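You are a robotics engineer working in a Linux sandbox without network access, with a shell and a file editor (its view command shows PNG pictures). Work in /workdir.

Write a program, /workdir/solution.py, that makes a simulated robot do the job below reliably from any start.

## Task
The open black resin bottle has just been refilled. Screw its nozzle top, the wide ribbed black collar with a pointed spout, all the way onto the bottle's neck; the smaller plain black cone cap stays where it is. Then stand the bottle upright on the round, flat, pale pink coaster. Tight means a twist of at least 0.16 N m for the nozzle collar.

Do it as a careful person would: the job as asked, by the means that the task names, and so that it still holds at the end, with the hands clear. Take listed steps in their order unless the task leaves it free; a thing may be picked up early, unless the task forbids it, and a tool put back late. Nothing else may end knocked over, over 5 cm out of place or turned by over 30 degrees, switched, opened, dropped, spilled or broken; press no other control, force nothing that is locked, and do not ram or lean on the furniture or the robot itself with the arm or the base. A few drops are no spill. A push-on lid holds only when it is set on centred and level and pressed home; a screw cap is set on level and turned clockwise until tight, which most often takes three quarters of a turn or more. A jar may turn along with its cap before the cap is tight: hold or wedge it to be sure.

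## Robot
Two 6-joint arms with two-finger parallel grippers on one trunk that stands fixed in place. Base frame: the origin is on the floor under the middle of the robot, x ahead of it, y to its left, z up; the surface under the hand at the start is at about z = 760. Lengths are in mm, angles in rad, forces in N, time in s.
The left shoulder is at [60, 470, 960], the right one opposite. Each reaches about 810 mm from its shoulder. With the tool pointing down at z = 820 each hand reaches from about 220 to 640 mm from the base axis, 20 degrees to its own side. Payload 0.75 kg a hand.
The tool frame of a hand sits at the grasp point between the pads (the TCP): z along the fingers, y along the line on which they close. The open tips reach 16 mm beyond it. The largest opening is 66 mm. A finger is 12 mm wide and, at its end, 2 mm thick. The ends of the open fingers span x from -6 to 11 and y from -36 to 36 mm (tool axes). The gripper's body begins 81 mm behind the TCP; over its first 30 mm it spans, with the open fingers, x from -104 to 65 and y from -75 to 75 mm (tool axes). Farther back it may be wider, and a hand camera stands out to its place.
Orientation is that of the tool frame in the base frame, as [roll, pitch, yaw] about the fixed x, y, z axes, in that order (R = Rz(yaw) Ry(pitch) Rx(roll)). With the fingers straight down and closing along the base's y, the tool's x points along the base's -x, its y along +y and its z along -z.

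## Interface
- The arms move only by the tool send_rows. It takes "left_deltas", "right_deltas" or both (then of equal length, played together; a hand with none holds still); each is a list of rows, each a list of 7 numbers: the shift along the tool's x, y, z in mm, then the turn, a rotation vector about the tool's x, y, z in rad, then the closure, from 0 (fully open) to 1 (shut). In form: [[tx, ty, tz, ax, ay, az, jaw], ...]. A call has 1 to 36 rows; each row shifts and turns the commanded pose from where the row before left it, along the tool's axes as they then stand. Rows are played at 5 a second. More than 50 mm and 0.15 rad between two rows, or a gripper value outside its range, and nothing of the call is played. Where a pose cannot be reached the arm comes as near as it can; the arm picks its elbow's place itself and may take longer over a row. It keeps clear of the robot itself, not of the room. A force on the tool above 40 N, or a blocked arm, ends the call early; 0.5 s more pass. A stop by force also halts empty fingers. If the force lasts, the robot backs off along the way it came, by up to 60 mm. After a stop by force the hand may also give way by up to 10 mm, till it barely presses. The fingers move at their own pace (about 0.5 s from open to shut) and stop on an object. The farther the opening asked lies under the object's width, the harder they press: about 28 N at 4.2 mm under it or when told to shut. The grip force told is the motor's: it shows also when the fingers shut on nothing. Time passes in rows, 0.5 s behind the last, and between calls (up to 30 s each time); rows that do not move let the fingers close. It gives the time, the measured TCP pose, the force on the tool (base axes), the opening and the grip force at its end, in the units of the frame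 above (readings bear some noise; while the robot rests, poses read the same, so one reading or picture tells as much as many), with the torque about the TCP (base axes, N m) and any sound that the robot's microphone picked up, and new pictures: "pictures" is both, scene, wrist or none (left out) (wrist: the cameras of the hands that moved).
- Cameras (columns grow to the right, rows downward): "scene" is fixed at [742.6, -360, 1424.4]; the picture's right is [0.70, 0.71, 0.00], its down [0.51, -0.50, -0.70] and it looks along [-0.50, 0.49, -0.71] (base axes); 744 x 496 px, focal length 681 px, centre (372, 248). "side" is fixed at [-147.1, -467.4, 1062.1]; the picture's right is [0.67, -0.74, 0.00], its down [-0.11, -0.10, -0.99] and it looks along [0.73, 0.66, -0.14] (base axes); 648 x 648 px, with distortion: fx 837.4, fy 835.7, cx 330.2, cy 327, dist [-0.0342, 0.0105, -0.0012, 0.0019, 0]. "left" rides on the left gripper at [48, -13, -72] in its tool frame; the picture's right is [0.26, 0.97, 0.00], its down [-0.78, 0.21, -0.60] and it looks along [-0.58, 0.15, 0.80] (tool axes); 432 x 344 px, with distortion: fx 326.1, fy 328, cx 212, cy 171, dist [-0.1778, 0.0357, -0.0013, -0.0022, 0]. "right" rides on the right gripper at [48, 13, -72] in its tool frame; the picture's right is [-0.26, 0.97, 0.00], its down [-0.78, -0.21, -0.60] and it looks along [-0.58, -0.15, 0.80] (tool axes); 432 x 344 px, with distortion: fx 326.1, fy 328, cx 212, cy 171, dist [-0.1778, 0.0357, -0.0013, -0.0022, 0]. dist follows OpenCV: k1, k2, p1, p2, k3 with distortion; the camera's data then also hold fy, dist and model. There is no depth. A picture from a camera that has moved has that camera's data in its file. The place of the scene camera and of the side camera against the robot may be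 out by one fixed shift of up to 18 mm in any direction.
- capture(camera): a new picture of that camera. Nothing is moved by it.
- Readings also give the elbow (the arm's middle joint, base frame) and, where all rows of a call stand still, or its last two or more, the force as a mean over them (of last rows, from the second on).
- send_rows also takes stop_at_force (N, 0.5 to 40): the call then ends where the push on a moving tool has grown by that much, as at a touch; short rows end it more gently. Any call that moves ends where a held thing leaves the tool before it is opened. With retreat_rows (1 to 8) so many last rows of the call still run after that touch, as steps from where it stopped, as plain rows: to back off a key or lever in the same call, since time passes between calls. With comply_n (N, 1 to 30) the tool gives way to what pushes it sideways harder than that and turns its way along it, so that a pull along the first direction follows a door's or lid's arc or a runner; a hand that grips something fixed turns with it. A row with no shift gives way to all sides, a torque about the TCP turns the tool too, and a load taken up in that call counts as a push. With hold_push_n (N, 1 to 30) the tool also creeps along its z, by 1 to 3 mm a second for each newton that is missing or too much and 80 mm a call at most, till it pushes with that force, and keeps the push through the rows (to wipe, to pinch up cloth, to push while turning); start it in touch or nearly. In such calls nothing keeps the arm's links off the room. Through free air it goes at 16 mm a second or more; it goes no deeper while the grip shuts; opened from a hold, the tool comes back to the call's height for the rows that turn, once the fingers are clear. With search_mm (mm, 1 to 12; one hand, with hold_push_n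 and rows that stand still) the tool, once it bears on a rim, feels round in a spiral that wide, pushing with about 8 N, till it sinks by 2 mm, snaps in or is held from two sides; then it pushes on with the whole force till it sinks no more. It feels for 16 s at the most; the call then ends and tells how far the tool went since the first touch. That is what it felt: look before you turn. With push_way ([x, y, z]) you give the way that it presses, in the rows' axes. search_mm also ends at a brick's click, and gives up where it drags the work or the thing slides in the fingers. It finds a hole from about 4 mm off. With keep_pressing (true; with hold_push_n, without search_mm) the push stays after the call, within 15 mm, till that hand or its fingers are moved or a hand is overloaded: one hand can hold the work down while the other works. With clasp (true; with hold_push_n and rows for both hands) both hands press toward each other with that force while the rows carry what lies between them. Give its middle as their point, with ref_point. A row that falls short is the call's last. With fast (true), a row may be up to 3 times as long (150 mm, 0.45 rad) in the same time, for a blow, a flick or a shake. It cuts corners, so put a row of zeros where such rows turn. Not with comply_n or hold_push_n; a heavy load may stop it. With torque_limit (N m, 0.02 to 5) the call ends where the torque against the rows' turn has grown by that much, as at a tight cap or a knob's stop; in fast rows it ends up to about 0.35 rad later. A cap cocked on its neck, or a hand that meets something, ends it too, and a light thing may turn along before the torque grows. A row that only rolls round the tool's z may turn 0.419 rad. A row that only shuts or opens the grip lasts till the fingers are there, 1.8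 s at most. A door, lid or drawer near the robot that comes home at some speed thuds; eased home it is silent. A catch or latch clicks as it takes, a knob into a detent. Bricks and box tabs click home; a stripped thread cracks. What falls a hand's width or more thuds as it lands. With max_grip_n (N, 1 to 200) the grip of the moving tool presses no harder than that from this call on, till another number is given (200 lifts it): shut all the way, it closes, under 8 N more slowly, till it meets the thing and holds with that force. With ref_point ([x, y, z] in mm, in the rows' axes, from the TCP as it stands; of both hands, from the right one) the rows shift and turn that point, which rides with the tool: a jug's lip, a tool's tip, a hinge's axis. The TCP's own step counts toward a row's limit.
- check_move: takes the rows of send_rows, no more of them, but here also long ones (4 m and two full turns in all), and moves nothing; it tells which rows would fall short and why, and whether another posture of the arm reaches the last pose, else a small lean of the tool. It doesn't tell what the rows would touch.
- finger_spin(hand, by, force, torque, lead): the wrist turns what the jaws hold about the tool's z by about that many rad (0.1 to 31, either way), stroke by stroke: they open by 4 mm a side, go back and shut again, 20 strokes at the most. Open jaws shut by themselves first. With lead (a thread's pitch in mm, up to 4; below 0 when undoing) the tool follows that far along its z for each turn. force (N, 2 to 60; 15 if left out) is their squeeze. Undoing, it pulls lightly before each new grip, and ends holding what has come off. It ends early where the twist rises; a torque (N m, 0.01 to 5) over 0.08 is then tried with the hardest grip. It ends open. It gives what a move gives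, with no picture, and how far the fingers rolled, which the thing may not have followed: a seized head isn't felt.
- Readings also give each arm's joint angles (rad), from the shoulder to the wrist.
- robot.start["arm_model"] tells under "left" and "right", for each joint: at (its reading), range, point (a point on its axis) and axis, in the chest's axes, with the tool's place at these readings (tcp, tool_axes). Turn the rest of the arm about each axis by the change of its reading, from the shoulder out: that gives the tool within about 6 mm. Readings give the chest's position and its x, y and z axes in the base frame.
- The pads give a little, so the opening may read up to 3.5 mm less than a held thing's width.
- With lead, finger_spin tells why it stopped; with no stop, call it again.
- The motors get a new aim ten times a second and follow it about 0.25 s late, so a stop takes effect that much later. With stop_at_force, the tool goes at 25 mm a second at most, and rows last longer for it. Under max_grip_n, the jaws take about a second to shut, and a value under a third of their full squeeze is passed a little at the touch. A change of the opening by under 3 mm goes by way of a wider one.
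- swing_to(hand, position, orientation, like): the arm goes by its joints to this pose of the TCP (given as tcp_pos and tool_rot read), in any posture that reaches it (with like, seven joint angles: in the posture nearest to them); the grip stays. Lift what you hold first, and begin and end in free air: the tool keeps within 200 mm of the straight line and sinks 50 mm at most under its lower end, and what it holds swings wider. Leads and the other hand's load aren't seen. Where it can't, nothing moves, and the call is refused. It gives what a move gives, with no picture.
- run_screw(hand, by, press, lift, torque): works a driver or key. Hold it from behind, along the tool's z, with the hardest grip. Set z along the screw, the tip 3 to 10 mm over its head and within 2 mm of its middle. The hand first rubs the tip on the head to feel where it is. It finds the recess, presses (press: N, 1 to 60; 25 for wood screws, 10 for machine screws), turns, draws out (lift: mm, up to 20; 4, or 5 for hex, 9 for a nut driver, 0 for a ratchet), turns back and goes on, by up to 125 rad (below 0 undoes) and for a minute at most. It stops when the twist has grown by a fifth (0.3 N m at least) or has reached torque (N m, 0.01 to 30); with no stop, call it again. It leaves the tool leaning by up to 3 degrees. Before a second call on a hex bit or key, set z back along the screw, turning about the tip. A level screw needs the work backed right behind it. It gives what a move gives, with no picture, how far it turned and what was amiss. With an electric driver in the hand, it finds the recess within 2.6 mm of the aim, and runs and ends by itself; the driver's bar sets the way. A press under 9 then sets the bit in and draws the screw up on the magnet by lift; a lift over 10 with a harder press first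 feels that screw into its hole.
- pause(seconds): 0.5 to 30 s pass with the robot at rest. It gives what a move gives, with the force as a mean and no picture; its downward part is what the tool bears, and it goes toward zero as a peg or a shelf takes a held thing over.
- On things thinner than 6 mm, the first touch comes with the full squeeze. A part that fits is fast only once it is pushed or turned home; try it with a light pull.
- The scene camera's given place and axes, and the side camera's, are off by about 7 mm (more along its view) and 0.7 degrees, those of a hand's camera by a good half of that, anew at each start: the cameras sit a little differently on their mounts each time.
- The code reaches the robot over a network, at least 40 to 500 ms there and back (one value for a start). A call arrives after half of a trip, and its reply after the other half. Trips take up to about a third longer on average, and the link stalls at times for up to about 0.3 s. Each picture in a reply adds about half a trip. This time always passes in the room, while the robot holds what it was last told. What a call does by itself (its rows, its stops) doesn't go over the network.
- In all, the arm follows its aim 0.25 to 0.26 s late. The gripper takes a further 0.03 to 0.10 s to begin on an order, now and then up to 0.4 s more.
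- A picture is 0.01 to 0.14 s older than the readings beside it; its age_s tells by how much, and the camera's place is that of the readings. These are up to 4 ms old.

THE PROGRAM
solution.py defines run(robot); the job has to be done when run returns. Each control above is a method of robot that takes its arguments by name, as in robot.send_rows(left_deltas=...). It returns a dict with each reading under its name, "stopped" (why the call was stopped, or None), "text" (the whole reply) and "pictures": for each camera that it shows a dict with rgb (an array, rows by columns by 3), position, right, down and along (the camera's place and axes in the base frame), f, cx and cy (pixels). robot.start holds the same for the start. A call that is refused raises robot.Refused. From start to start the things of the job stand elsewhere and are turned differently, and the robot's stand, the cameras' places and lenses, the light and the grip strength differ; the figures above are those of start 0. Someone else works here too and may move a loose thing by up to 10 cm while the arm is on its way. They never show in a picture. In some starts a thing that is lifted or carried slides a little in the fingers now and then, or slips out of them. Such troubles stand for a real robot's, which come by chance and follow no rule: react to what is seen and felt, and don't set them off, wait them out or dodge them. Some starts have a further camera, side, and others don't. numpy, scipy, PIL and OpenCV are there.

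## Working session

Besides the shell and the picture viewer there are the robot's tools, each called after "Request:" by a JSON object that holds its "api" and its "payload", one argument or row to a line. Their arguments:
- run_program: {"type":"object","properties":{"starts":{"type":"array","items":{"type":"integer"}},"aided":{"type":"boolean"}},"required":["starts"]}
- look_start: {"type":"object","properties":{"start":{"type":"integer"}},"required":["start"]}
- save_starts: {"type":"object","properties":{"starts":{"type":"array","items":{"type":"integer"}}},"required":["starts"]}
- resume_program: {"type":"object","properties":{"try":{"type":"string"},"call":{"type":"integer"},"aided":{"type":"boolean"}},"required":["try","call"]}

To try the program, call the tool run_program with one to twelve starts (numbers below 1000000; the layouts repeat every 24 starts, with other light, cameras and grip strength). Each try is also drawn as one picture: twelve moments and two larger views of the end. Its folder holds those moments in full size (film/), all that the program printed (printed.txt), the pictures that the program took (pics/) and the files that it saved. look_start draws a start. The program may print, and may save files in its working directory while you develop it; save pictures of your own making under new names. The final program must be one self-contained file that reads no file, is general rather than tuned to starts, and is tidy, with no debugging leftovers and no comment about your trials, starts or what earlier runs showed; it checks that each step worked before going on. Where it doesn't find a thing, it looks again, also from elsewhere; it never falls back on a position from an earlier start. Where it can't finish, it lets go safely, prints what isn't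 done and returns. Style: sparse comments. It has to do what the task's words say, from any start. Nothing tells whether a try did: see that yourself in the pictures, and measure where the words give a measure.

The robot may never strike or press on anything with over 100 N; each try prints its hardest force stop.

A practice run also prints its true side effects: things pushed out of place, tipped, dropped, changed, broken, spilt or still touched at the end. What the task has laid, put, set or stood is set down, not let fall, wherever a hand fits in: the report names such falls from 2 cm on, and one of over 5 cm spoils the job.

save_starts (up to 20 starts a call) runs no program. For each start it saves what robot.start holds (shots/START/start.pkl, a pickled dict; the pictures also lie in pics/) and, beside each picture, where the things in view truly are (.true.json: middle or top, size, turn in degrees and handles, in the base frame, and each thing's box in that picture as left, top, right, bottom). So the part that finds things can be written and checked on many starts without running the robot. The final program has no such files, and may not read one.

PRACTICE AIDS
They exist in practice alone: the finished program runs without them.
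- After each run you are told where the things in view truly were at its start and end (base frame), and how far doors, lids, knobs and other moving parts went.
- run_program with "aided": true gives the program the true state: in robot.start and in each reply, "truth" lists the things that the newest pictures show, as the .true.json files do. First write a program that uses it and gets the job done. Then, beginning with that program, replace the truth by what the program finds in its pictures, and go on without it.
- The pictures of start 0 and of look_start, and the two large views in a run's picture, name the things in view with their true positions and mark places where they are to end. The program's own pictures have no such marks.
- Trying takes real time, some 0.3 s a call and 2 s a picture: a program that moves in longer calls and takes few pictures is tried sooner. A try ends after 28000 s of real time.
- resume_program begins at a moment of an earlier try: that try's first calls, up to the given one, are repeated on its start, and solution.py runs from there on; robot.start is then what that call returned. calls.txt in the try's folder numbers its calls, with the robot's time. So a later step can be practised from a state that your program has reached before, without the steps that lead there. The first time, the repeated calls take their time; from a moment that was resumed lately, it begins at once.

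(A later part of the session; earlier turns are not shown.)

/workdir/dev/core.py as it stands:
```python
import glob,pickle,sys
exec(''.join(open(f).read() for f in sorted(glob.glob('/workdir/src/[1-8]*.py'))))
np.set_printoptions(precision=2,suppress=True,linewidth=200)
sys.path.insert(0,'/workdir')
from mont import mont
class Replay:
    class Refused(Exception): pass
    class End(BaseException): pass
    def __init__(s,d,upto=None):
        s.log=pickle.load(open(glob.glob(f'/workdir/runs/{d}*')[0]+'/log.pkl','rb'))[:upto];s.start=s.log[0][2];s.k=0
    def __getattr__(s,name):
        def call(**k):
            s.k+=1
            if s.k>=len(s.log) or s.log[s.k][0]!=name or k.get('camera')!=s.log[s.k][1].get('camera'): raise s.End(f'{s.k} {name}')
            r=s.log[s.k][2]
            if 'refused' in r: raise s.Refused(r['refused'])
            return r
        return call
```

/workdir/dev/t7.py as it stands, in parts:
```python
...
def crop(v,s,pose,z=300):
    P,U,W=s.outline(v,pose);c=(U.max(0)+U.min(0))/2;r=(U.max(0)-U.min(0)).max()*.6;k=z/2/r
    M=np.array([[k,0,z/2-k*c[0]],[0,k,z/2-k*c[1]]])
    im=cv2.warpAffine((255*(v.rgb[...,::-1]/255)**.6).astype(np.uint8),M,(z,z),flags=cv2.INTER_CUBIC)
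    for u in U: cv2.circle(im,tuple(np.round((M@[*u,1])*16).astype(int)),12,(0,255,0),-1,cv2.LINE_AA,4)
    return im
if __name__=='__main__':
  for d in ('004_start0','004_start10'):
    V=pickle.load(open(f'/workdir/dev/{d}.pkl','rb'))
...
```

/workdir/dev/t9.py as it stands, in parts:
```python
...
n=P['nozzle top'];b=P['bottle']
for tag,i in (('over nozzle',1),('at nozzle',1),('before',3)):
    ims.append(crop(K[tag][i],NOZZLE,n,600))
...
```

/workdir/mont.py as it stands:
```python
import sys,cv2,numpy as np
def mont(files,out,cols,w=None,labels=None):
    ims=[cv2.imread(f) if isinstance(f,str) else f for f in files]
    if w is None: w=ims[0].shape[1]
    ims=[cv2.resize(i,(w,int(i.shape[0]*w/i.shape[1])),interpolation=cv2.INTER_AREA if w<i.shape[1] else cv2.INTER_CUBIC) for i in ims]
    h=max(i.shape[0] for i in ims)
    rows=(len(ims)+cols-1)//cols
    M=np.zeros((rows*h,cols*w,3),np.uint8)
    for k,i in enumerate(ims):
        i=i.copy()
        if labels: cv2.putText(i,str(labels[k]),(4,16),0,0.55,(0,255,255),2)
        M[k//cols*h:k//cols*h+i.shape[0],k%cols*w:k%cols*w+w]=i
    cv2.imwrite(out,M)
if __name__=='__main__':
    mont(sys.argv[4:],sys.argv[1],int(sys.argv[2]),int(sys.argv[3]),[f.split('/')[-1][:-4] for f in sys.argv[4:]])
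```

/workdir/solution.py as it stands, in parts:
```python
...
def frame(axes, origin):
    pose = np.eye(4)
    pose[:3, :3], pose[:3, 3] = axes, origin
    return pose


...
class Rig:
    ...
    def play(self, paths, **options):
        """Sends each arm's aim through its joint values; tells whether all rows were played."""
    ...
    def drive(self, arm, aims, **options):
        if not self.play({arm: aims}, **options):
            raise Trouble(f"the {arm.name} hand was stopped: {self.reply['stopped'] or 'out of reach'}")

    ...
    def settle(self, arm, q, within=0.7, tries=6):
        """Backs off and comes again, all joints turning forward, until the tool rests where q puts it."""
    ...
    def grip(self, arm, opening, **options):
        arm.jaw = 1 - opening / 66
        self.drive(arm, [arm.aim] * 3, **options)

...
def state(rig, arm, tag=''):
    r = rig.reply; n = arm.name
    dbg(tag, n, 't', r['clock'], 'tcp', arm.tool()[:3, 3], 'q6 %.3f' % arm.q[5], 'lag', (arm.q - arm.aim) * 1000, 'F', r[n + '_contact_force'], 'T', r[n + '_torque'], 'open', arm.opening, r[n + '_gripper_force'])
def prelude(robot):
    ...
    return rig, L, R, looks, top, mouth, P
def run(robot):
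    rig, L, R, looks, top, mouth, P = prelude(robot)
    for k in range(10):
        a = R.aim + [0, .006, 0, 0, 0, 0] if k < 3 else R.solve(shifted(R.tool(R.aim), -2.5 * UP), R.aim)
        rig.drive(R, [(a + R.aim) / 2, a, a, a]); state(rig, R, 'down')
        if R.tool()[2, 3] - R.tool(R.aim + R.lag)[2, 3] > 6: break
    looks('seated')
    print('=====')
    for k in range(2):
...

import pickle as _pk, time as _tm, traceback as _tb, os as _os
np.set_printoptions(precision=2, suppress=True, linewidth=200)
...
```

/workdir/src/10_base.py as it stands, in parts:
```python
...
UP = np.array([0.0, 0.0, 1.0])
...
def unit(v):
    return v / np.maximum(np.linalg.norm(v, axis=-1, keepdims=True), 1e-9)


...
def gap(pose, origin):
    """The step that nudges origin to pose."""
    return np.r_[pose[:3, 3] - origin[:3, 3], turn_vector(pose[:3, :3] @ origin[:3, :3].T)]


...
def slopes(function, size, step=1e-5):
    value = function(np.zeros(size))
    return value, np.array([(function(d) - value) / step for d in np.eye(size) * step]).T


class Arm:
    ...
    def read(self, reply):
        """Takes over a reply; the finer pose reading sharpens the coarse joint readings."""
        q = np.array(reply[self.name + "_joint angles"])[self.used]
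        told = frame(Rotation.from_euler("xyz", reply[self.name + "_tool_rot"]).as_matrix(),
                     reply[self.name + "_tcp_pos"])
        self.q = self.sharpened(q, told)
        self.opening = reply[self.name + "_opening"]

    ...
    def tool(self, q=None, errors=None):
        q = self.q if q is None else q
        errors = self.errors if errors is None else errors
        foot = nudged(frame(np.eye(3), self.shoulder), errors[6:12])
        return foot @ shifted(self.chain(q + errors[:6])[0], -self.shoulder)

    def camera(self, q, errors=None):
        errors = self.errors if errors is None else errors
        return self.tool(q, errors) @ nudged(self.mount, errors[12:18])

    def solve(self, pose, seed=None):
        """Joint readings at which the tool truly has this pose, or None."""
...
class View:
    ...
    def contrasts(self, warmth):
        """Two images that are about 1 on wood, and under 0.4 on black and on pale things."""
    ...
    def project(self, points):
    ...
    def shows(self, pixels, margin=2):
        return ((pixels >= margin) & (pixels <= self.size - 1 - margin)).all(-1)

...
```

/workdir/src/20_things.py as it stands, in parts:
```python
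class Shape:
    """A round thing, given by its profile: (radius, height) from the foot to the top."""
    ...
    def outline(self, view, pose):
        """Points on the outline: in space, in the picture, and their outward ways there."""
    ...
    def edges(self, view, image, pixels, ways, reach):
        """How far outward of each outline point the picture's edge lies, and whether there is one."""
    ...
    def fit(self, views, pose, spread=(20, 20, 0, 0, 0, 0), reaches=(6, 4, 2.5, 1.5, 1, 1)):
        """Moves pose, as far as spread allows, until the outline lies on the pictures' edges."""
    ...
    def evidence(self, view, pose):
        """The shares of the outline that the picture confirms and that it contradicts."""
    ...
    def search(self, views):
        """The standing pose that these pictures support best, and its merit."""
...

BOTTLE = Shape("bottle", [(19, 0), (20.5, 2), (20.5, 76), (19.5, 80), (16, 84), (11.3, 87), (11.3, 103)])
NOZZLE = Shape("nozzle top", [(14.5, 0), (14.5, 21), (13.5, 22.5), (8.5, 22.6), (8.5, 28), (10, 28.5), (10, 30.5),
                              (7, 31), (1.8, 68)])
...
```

View /workdir/v/a.png

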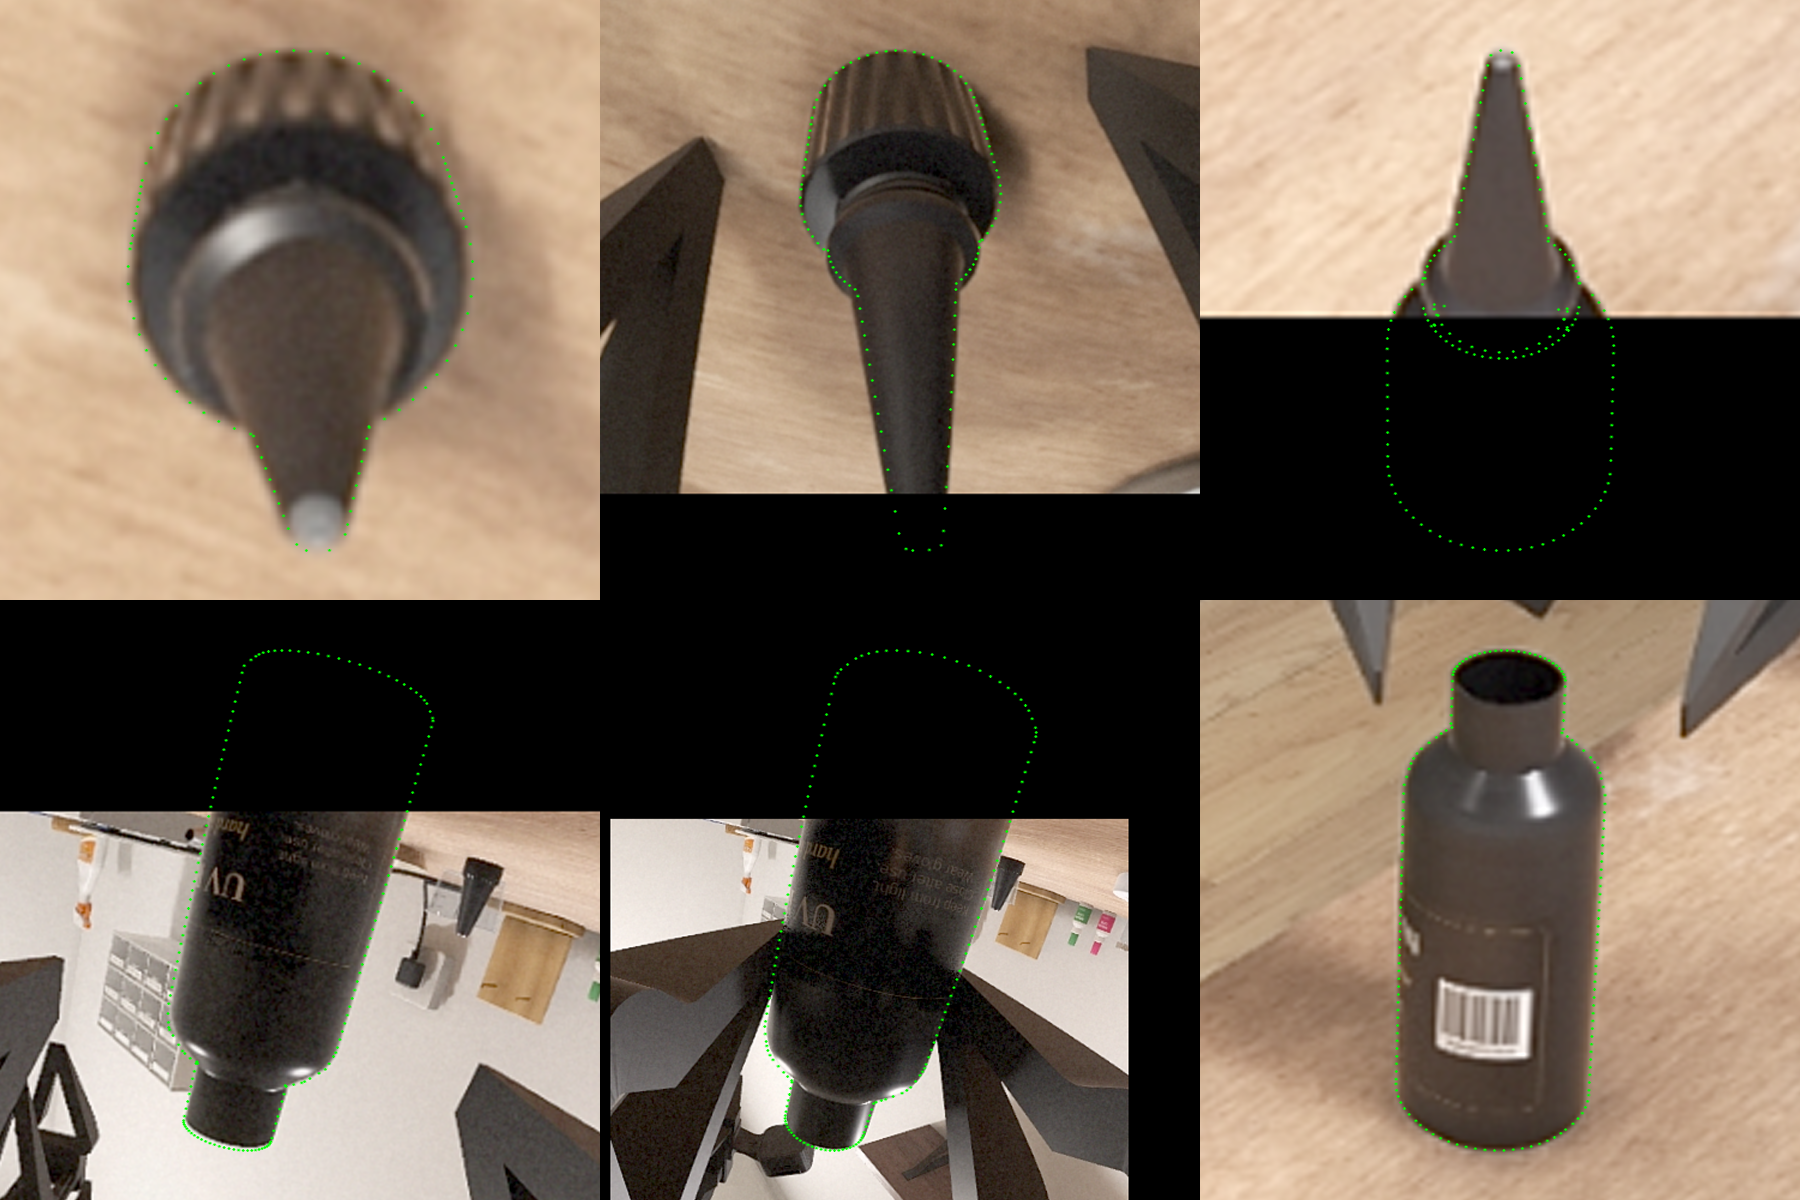

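```bash
cd /workdir/dev && cat > t10.py <<'E'
from core import *
import core,os
from t7 import crop
K,V,P=pickle.load(open('k7.pkl','rb'))
sets=[V]
for d in ('004_start0','004_start10'):
    W=pickle.load(open(f'{d}.pkl','rb'))
    for v in W:
        red,_,blue=cv2.split(cv2.GaussianBlur(v.rgb,(0,0),1.5)+3); v.dark,v.pale=v.contrasts(np.log(red/blue))
    sets.append(W)
ims=[]
def noz(p): return [(p[0],0),(p[1],p[2]),(p[3],p[4]),(p[3],p[5]-.3),(p[6],p[5]),(p[6],p[7]),(p[8],p[9]),(p[10],p[11])]
def bot(p): return [(p[0],0),(p[1],2.5),(p[1],p[2]),(p[1]-1,p[3]),(17,p[4]),(p[5],p[6]),(p[5],p[7])]
for s,f,p,extra in ((NOZZLE,noz,[14.4,14.4,21,8.5,25,29,10,31,7.3,33,2,68],[K['over nozzle'][1]]+[K['at nozzle'][1]]*2),(BOTTLE,bot,[19,20.4,76,80,83,11.2,87,103],[K['before'][0],K['around'][0]])):
    p=np.array(p,float);p0=p.copy();S=[V+extra]+sets[1:]
    poses=[s.search(v[:16])[0] for v in S]
    for it in range(6):
        sh=Shape('x',f(p));N=np.eye(len(p))/1.5**2;g=N@(p0-p);tot=0
        for k,W in enumerate(S):
            poses[k]=pose=sh.fit(W,poses[k],reaches=(2,1,1))
            for v in W:
                pts,pix,ways=sh.outline(v,pose)
                if not v.shows(pix).any(): continue
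                sc=v.focal[0]/np.linalg.norm(pts.mean(0)-v.pose[:3,3])
                off,found=sh.edges(v,v.dark,pix,ways,max(2,round(sc)))
                loc=pts-pose[:3,3];rz=np.c_[np.hypot(loc[:,0],loc[:,1]),loc[:,2]];pr=sh.profile
                d=np.diff(pr,axis=0);t=np.clip(((rz[:,None]-pr[:-1])*d).sum(2)/(d*d).sum(1),0,1)
                seg=np.linalg.norm(rz[:,None]-pr[:-1]-t[...,None]*d,axis=2).argmin(1);t=t[np.arange(len(t)),seg][:,None]
                sp=unit(loc*[1,1,0])
                def F(e):
                    q=np.array(f(p+e));x=q[seg]*(1-t)+q[seg+1]*t
                    return (v.project(pose[:3,3]+sp*x[:,:1]+UP*x[:,1:])*ways).sum(1)
                J=slopes(F,len(p))[1];w=found/(1+(off/max(.8,.4*sc))**2)**2/(1+.25*sc*sc)
                N+=J.T@(J*w[:,None]);g+=J.T@(w*off);tot+=w.sum()
        p+=np.linalg.solve(N,g)
    print(np.round(f(p),1).tolist(),tot,np.sqrt(np.diag(np.linalg.inv(N))))
    sh=Shape('x',f(p));ims+=[crop(extra[-1],sh,poses[0],500),crop(S[1][3],sh,poses[1],500),crop(S[2][3],sh,poses[2],500)]
    print([gap(sh.fit(W,q,(5,5,5,.2,.2,0)),q)*[1,1,1,57,57,57] for W,q in zip(S,poses)])
mont(ims,'/workdir/v/a.png',3)
E
python3 t10.py
```

```text
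[[14.1, 0.0], [14.1, 22.1], [9.6, 27.0], [9.6, 31.1], [9.7, 31.4], [9.7, 32.9], [6.9, 36.5], [2.0, 67.1]] 2893.421189821958 [0.04 0.05 0.17 0.15 0.42 0.55 0.09 0.22 0.11 0.44 0.08 0.28]
[array([ 0.02, -0.05,  0.09, -0.09, -0.05, -0.  ]), array([-0.06, -0.05,  0.25, -0.03, -0.03, -0.  ]), array([ 0.01, -0.08,  0.09, -0.14, -0.04, -0.  ])]
[[19.3, 0.0], [20.1, 2.5], [20.1, 77.2], [19.1, 80.3], [17.0, 82.3], [11.1, 89.6], [11.1, 102.9]] 2617.342432790475 [0.07 0.03 0.43 0.14 0.23 0.05 0.34 0.08]
[array([-0.15, -0.01, -0.04, -0.02,  0.14,  0.  ]), array([-0.03, -0.07,  0.1 , -0.06,  0.02, -0.  ]), array([-0.07, -0.08,  0.02, -0.08,  0.07,  0.  ])]
```

View /workdir/v/a.png

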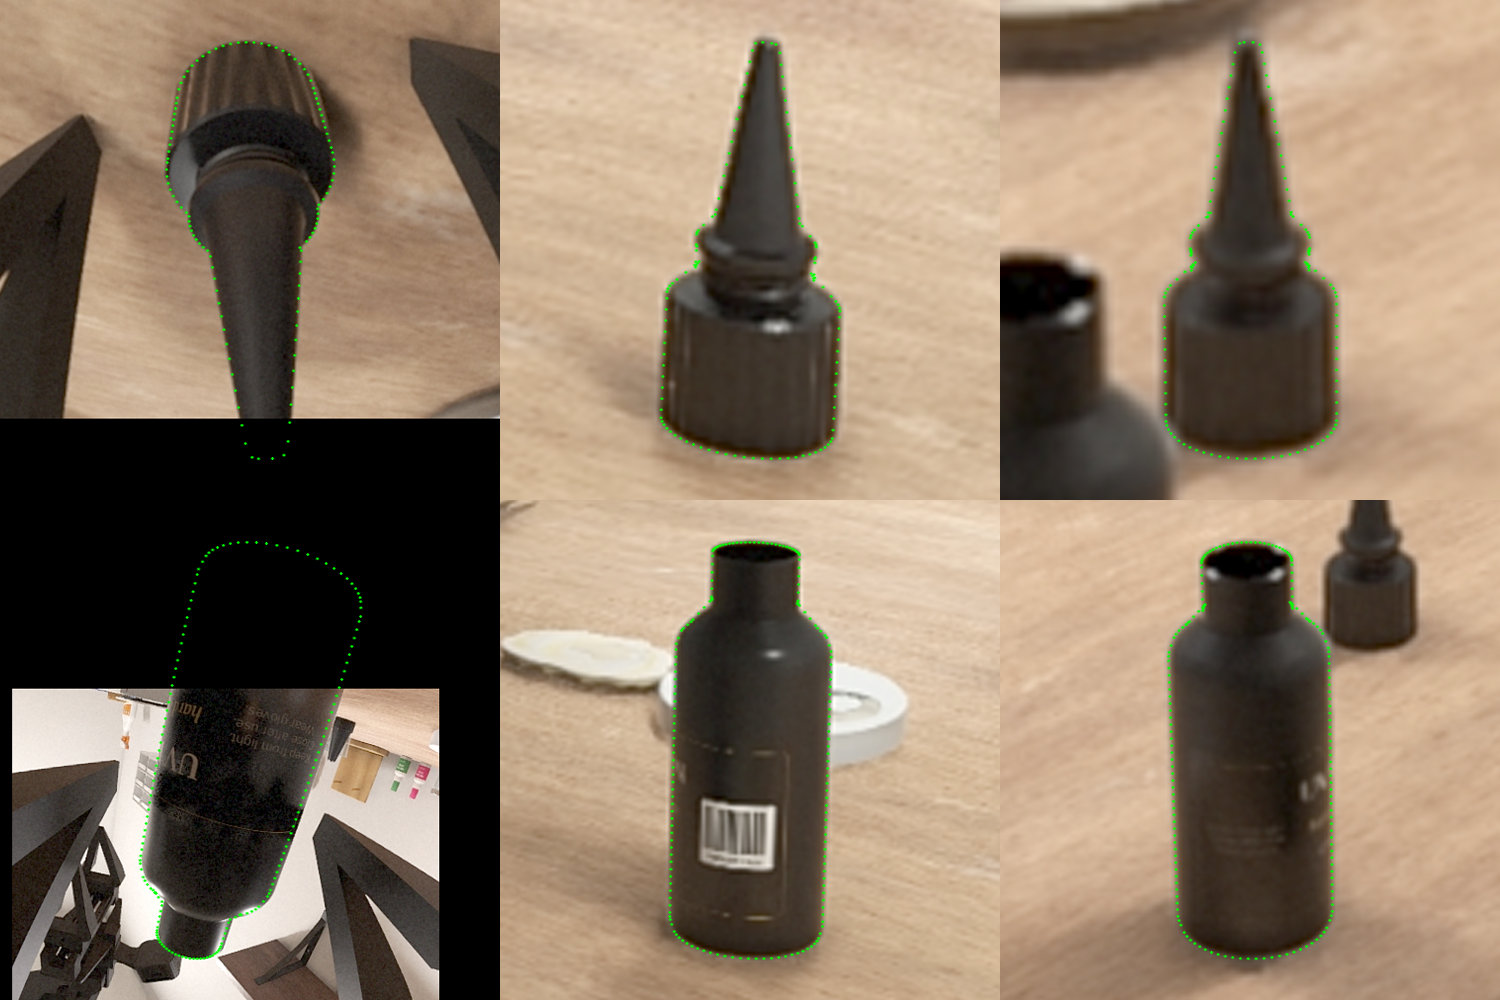

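```bash
cd /workdir && python3 - <<'E'
p='src/20_things.py';s=open(p).read()
s=s[:s.index('BOTTLE =')]+'''BOTTLE = Shape("bottle", [(19.3, 0), (20.1, 2.5), (20.1, 77.2), (19.1, 80.3), (17, 82.5), (11.1, 89), (11.1, 103)])
NOZZLE = Shape("nozzle top", [(14.1, 0), (14.1, 22.1), (8.6, 24.5), (8.6, 30.8), (9.7, 31.4), (9.7, 33),
                              (7.2, 35), (2, 67.3)])
COASTER = Shape("coaster", [(44.7, 4.5), (44.7, 6)], black=False)
'''
open(p,'w').write(s)
E
cd dev; cat > t11.py <<'E'
from core import *
from t7 import crop
K,V,P=pickle.load(open('k7.pkl','rb'))
inv=np.linalg.inv;ims=[]
n=P['nozzle top'];b=P['bottle']
print(BOTTLE.search(V),NOZZLE.search(V))
v=K['at nozzle'][1];h=inv(v.arm.tool(v.q))@n
v=K['around'][0];hb=inv(v.arm.tool(v.q))@b
for tag in ('at nozzle','nozzle held','lifted','over neck','hover','seated'):
    l,v=K[tag][:2];print(tag,'dev',gap(v.pose,v.arm.camera(v.q))*[1,1,1,57,57,57]);v.pose=v.arm.camera(v.q);T=v.arm.tool(v.q)
    l.pose=l.arm.camera(l.q);TL=l.arm.tool(l.q)
    for name,W in (('R',[v]),('all',K[tag])):
        p=NOZZLE.fit(W,T@h,(3,3,3,.1,.1,0),(3,2,1,.5,.4,.3));x=inv(T)@p
        print('   ',name,'in hand',x[:3,3],x[:2,2]*57,'world',p[:3,3],p[:2,2]*57,np.array([NOZZLE.evidence(w,p) for w in W]).ravel())
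        if name=='R': ims.append(crop(v,NOZZLE,p,450))
    for name,W in (('L',[l]),('all',K[tag])):
        q=BOTTLE.fit(W,TL@hb,(3,3,.5,.03,.03,0),(3,2,1,.5,.4,.3));x=inv(TL)@q
        print('   ',name,'  bottle mouth in hand',(x@[0,0,103,1])[:3],'world',(q@[0,0,103,1])[:3],q[:2,2]*57,np.array([BOTTLE.evidence(w,q) for w in W]).ravel())
    if tag in('hover','seated'): ims.append(crop(l,NOZZLE,p,450))
mont(ims,'/workdir/v/a.png',4)
E
python3 t11.py
```

```text
(array([[  1.  ,   0.  ,   0.  , 360.97],
       [ -0.  ,   1.  ,  -0.  , -11.21],
       [ -0.  ,   0.  ,   1.  , 760.  ],
       [  0.  ,   0.  ,   0.  ,   1.  ]]), np.float64(5.809218957281634)) (array([[   1.  ,    0.  ,   -0.  ,  450.99],
       [  -0.  ,    1.  ,   -0.  , -169.28],
       [   0.  ,    0.  ,    1.  ,  760.  ],
       [   0.  ,    0.  ,    0.  ,    1.  ]]), np.float64(7.875881666654433))
at nozzle dev [-0.13 -0.11  0.15 -0.02  0.06 -0.  ]
    R in hand [ 1.54  0.14 17.03] [0.06 0.2 ] world [ 450.85 -169.42  760.38] [-0.26  0.01] [0.78 0.  ]
    all in hand [ 1.44  0.09 17.35] [-0.46  0.18] world [ 450.96 -169.4   760.06] [0.17 0.3 ] [0.   0.   0.79 0.   0.82 0.12 0.   0.  ]
    L   bottle mouth in hand [-36.96  -0.95  -4.32] world [359.97  -9.36 861.04] [ 0.18 -0.  ] [0.34 0.08]
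    all   bottle mouth in hand [-38.75  -1.43  -3.09] world [360.41 -10.95 862.53] [0.25 0.03] [0.24 0.09 0.   0.   0.74 0.   0.32 0.  ]
nozzle held dev [ 0.03  0.2  -0.05 -0.07  0.01 -0.06]
    R in hand [ 0.65  0.48 15.84] [0.17 0.99] world [ 449.78 -168.29  760.68] [-0.53  0.52] [0.59 0.  ]
    all in hand [ 0.64  0.49 16.17] [-1.1   0.81] world [ 449.78 -168.27  760.35] [0.59 1.15] [0.01 0.   0.59 0.   0.21 0.   0.   0.  ]
    L   bottle mouth in hand [-36.96  -0.96  -4.3 ] world [359.96  -9.47 861.06] [ 0.15 -0.01] [0.31 0.08]
    all   bottle mouth in hand [-38.68  -1.43  -3.16] world [360.35 -10.97 862.51] [0.24 0.05] [0.23 0.08 0.   0.   0.75 0.   0.32 0.  ]
lifted dev [-0.06 -0.18  0.18  0.04  0.    0.01]
    R in hand [ 0.67  0.54 15.9 ] [0.06 0.88] world [ 450.03 -167.69  891.64] [-0.36  0.49] [0.62 0.01]
    all in hand [ 0.62  0.29 15.48] [1.21 1.36] world [ 450.23 -167.86  892.06] [-1.56  0.17] [0.   0.   0.61 0.01 0.24 0.   0.16 0.  ]
    L   bottle mouth in hand [-37.28  -0.45  -2.83] world [361.17 -10.45 861.06] [ 0.43 -0.3 ] [0.29 0.05]
    all   bottle mouth in hand [-38.89  -1.4   -3.15] world [360.39 -10.97 862.71] [ 0.21 -0.09] [0.12 0.09 0.   0.   0.75 0.   0.49 0.  ]
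over neck dev [ 0.2   0.14 -0.03 -0.01  0.02  0.01]
    R in hand [ 1.38  1.64 17.07] [-0.15 -0.39] world [361.44 -12.68 886.26] [0.03 0.2 ] [0.16 0.  ]
    all in hand [ 0.83 -0.13 16.25] [1.37 1.74] world [361.96 -10.9  887.09] [ 0.12 -2.41] [0.11 0.   0.1  0.   0.14 0.   0.02 0.  ]
    L   bottle mouth in hand [-36.95  -1.16  -4.31] world [359.77  -9.64 861.08] [-0.11 -0.04] [0.36 0.08]
    all   bottle mouth in hand [-38.85  -1.4   -3.24] world [360.34 -10.98 862.72] [ 0.18 -0.  ] [0.26 0.09 0.15 0.33 0.69 0.   0.74 0.02]
hover dev [-0.14  0.07  0.   -0.02 -0.   -0.  ]
    R in hand [ 1.04  1.4  16.8 ] [-1.27 -0.32] world [361.08 -10.36 871.94] [-1.16  0.36] [0.19 0.  ]
    all in hand [ 0.77  1.03 17.6 ] [-0.19  0.95] world [361.05  -9.88 871.15] [-0.96 -1.3 ] [0.18 0.01 0.19 0.   0.12 0.   0.08 0.  ]
    L   bottle mouth in hand [-37.23  -0.89  -2.76] world [360.83 -10.8  860.94] [ 0.08 -0.48] [0.31 0.04]
    all   bottle mouth in hand [-38.85  -1.48  -3.24] world [360.27 -11.01 862.63] [ 0.15 -0.01] [0.17 0.08 0.13 0.33 0.56 0.   0.64 0.02]Traceback (most recent call last):
  File "/workdir/dev/t11.py", line 10, in <module>
    l,v=K[tag][:2];print(tag,'dev',gap(v.pose,v.arm.camera(v.q))*[1,1,1,57,57,57]);v.pose=v.arm.camera(v.q);T=v.arm.tool(v.q)
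        ~^^^^^
KeyError: 'seated'
```

View /workdir/v/a.png

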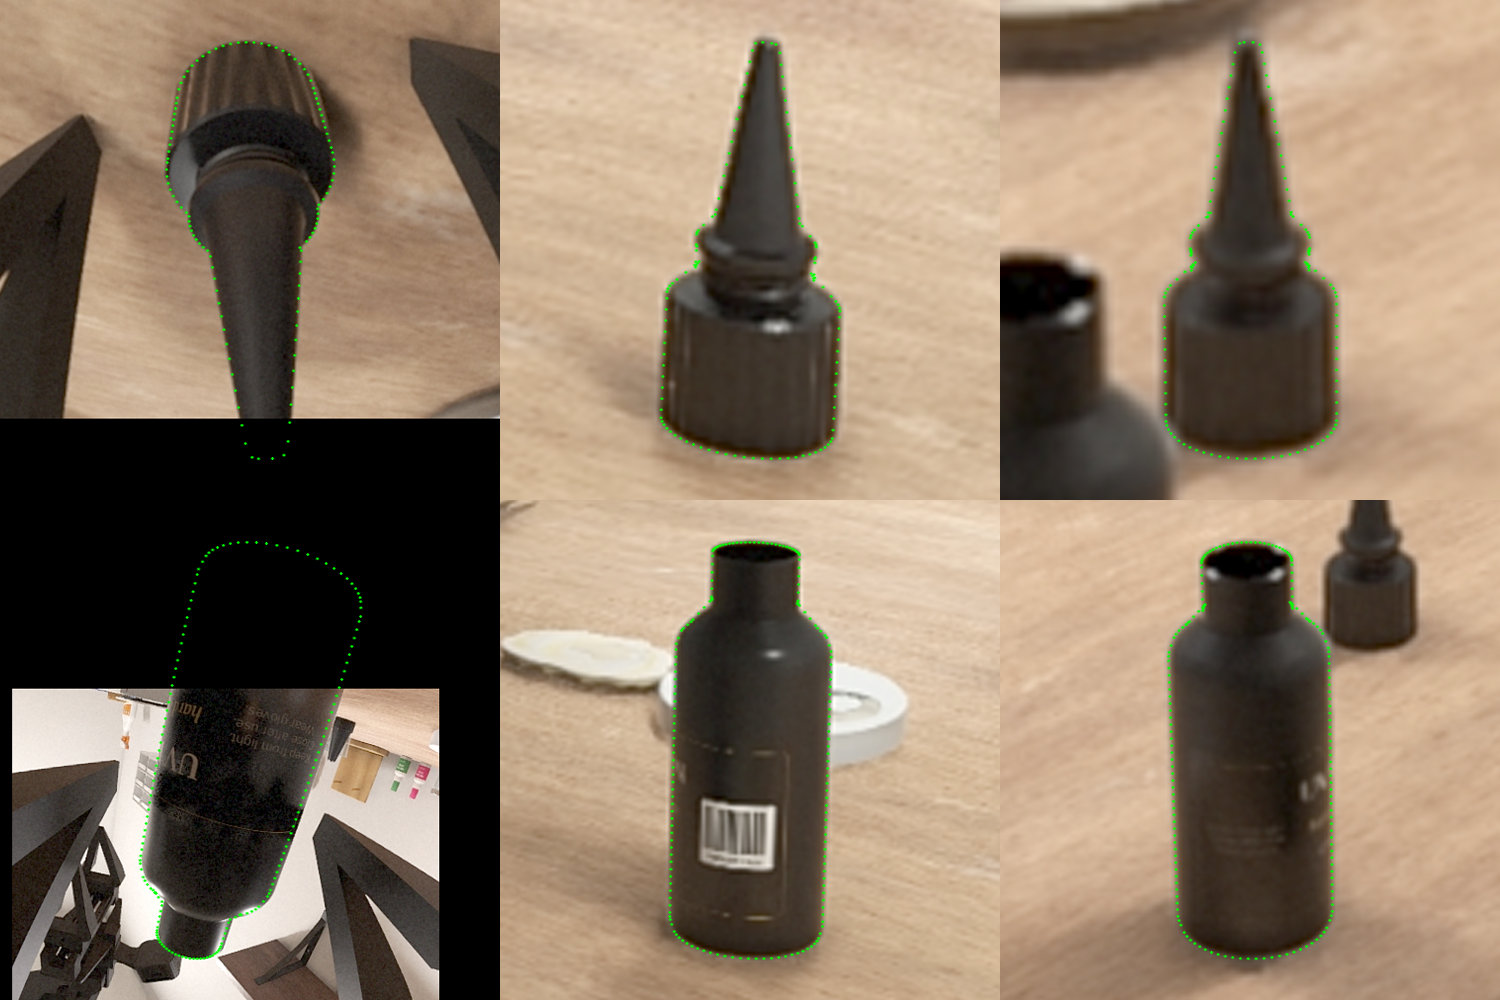

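```bash
cd /workdir && cat > dev/exp7.py <<'E'
def run(robot):
    rig, L, R, looks, top, mouth, P = prelude(robot)
    print('=====')
    rig.BACK_OFF = np.array([12, 60, 35, 16, 25, 15]) / 1000
    rig.grip(R, 0, max_grip_n=200); state(rig, R, 'hard')
    mouth = np.array([360.3, -11, 863])
    for off, mode in (((0, 0), 0), ((0, 1), 0), ((0, -1), 0), ((0, 2.5), 1), ((0, -2.5), 2), ((2.5, 0), 1), ((-2.5, 0), 2)):
        T = top(mouth, 103 + 16, -90); T = T @ frame(np.eye(3), [off[0] - .65, off[1] - .5, 0])
        def rel(tag):
            x = np.linalg.inv(T) @ R.tool(); state(rig, R, tag + str(x[:3, 3] + [*off, 0]))
        print('---', off, mode)
        q = R.solve(T, R.q)
        rig.settle(R, q - [0, .008, 0, 0, 0, 0], 0.5, 4); rel('hover')
        a = R.aim.copy()
        rig.drive(R, [a + [0, .002 * k, 0, 0, 0, 0] for k in range(1, 10)]); rel('down')
        if mode == 1:
            a = R.aim.copy()
            for lap in range(3):
                rig.drive(R, [a + (lap + 1 + k / 10) * .008 * np.array([.3 * np.cos(k * .628), 0, 0, -np.cos(k * .628), np.sin(k * .628), 0]) for k in range(10)]); rel('lap')
                if R.tool()[2, 3] < T[2, 3] - 2: break
            rig.drive(R, [a])
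        if mode == 2:
            rig.play({R: [R.aim] * 5}, hold_push_n=6, search_mm=4); rel('search'); print(rig.reply['text'][-500:])
            R.aim = R.q.copy()
        a = R.aim.copy()
        rig.drive(R, [a - np.array([0, .008 * k, 0, 0, 0, 0]) for k in range(1, 13)]); rel('up')
E
echo 007_start4 76 > dev/resume.txt; python3 - <<'E'
s=open('/workdir/runs/010_start4/solution.py').read()
a=s.index('def run(robot):');b=s.index('import pickle as _pk')
open('/workdir/solution.py','w').write(s[:a]+open('/workdir/dev/exp7.py').read()+'\n'+s[b:])
E
```

```text
(no output)
```

Request:
{"api": "resume_program", "payload": {
  "try": "007_start4",
  "call": 76,
  "aided": true
}}

```text
start 4: the program ran to its end; ended at 288 s after 50 calls; force stops 0; side effects: resin bottle is still touched; resin bottle/cap is still touched; picture: runs/011_start4/film.png
truly, at the start (base frame, mm): resin bottle middle [360.0, -12.0, 811.0], turned 115.0 degrees; resin coaster middle [384.0, 203.0, 763.0], turned -111.0 degrees; nozzle collar middle [450.0, -170.0, 794.0], turned -90.0 degrees; flower earring middle [560.0, -18.0, 769.0], turned -90.0 degrees; round silicone mould middle [558.0, 0.0, 765.0], turned -90.0 degrees; flower earring middle [563.0, 18.0, 769.0], turned -90.0 degrees; agate palette middle [565.0, 82.0, 763.0], turned -90.0 degrees; pointed cap middle [620.0, -165.0, 784.0], turned -90.0 degrees; tweezers middle [620.0, 222.0, 764.0], turned 7.0 degrees; tweezer leaf middle [611.0, 226.0, 764.0], turned to -0.0 degrees (shut 0.0, open 5.0); finished ring middle [615.0, -257.0, 765.0], turned -70.0 degrees; trinket dish middle [615.0, -275.0, 767.0], turned -90.0 degrees; flower dish middle [605.0, 295.0, 767.0], turned -90.0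 degrees; finished ring middle [615.0, -292.0, 765.0], turned -10.0 degrees
truly, at the end (base frame, mm): resin bottle middle [359.0, -10.0, 812.0], turned 111.0 degrees; resin coaster middle [384.0, 203.0, 763.0], turned -111.0 degrees; nozzle collar middle [354.0, -3.0, 928.0], turned 16.0 degrees; flower earring middle [560.0, -18.0, 769.0], turned -90.0 degrees; round silicone mould middle [558.0, 0.0, 765.0], turned -90.0 degrees; flower earring middle [563.0, 18.0, 769.0], turned -90.0 degrees; agate palette middle [565.0, 82.0, 763.0], turned -90.0 degrees; pointed cap middle [620.0, -165.0, 784.0], turned -90.0 degrees; tweezers middle [620.0, 222.0, 764.0], turned 7.0 degrees; tweezer leaf middle [611.0, 226.0, 764.0], turned to -0.0 degrees (shut 0.0, open 5.0); finished ring middle [615.0, -257.0, 765.0], turned -70.0 degrees; trinket dish middle [615.0, -275.0, 767.0], turned -90.0 degrees; finished ring middle [615.0, -292.0, 765.0], turned -10.0 degrees; flower dish middle [605.0, 295.0, 767.0], turned -90.0 degrees; mixing cup middle [720.0, -235.0, 780.0], turned -90.0 degrees
truly, parts that move: tweezer leaf turns from 0 (shut) to 5 (open) degrees: -0 at the start, -0 to -0 on the way, -0 at the end; pink flower case lid turns from 0 (shut) to 125 (open) degrees: -0 at the start, -0 to -0 on the way, -0 at the end
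1] [ -7.65 -17.11   2.1    0.21  -8.98  -7.38]
  #121 TRUE nozzle collar [351.0, -4.0, 899.0] 16.0 13 [862.0, 937.0]
   settle right [-0.99  0.76 -2.62 -0.29  0.19  0.16] [-4.51 -8.9  -4.1  -0.33 -4.75 -7.24]
  #122 TRUE nozzle collar [351.0, -3.0, 902.0] 16.0 13 [865.0, 940.0]
   settle right [-1.17  1.56  0.49  0.01 -0.14  0.07] [ -1.45 -11.12  -5.54  -2.37  -5.24  -3.78]
  #123 TRUE nozzle collar [352.0, -5.0, 902.0] 16.0 13 [864.0, 939.0]
   settle right [-0.37  0.08 -0.1   0.12 -0.09  0.05] [ -3.13 -14.88   2.75  -1.31 -11.49  -5.77]
#123 hover[-2.84 -0.5  -4.3 ] right t 278.9 tcp [357.92  -8.25 883.3 ] q6 -1.567 lag [ -3.13 -14.88   2.75  -1.31 -11.49  -5.77] F [-3.8, -5.8, 1.8] T [0.34, -0.16, 0.05] open 27.6 31.6
  #124 TRUE nozzle collar [351.0, -5.0, 896.0] 16.0 13 [858.0, 933.0]
#124 down[-3.34  0.1   1.72] right t 281.4 tcp [357.18  -8.48 877.28] q6 -1.567 lag [ -2.31 -16.11  -8.09  -1.14  -1.65  -4.93] F [-10.8, -18.1, 4.0] T [0.36, -0.23, 0.01] open 27.6 32.2
  #125 send_rows 285.0 {'stopped': 'stopped in row 5 (right hand): it sank and bears again, or is held from two sides; the commanded pose is now the measured one', 'the right tool went since the first touch': [1.3, -1.5, -6.3], 'stopped in row 5 (right hand)': 'it sank and bears again, or is held from two sides; the commanded pose is now the measured one'}
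  #125 TRUE resin bottle [358.0, -11.0, 812.0] 111.0 0 [760.0, 863.0]
  #125 TRUE nozzle collar [352.0, -6.0, 889.0] 16.0 13 [851.0, 927.0]
#125 search[-1.47  0.16  8.37] right t 285.0 tcp [358.71  -9.56 870.63] q6 -1.564 lag [0. 0. 0. 0. 0. 0.] F [-6.3, -11.4, -3.0] T [0.45, -0.15, 0.02] open 27.6 31.9
ight_opening: 27.6
right_gripper_force: 31.9
right_joint angles: [1.014, 0.798, 0.0, 0.97, -0.051, 1.384, -1.564]
right_elbow: [195.1, -251.9, 1127.1]
right joints allow a turn about the tool's z of: [4.538, -1.396]
the right tool went since the first touch: [1.3, -1.5, -6.3]
chest position: [0.1, 0.0, 960.0]
chest axes: [[1.0, 0.0, 0.0], [0.0, 1.0, 0.0], [0.0, 0.0, 1.0]]
stopped in row 5 (right hand): it sank and bears again, or is held from two sides; the commanded pose is now the measured one
  #126 TRUE resin bottle [359.0, -10.0, 812.0] 111.0 0 [760.0, 864.0]
  #126 TRUE nozzle collar [354.0, -3.0, 928.0] 16.0 13 [890.0, 966.0]
#126 up[ -2.1   -4.05 -30.39] right t 288.1 tcp [360.49  -5.68 909.39] q6 -1.563 lag [ 1.93 26.01 -0.51 -1.74  4.15  0.54] F [9.3, 16.9, -1.6] T [-0.11, 0.18, -0.06] open 27.6 31.9
calls 126 real 193 cpu 31
```

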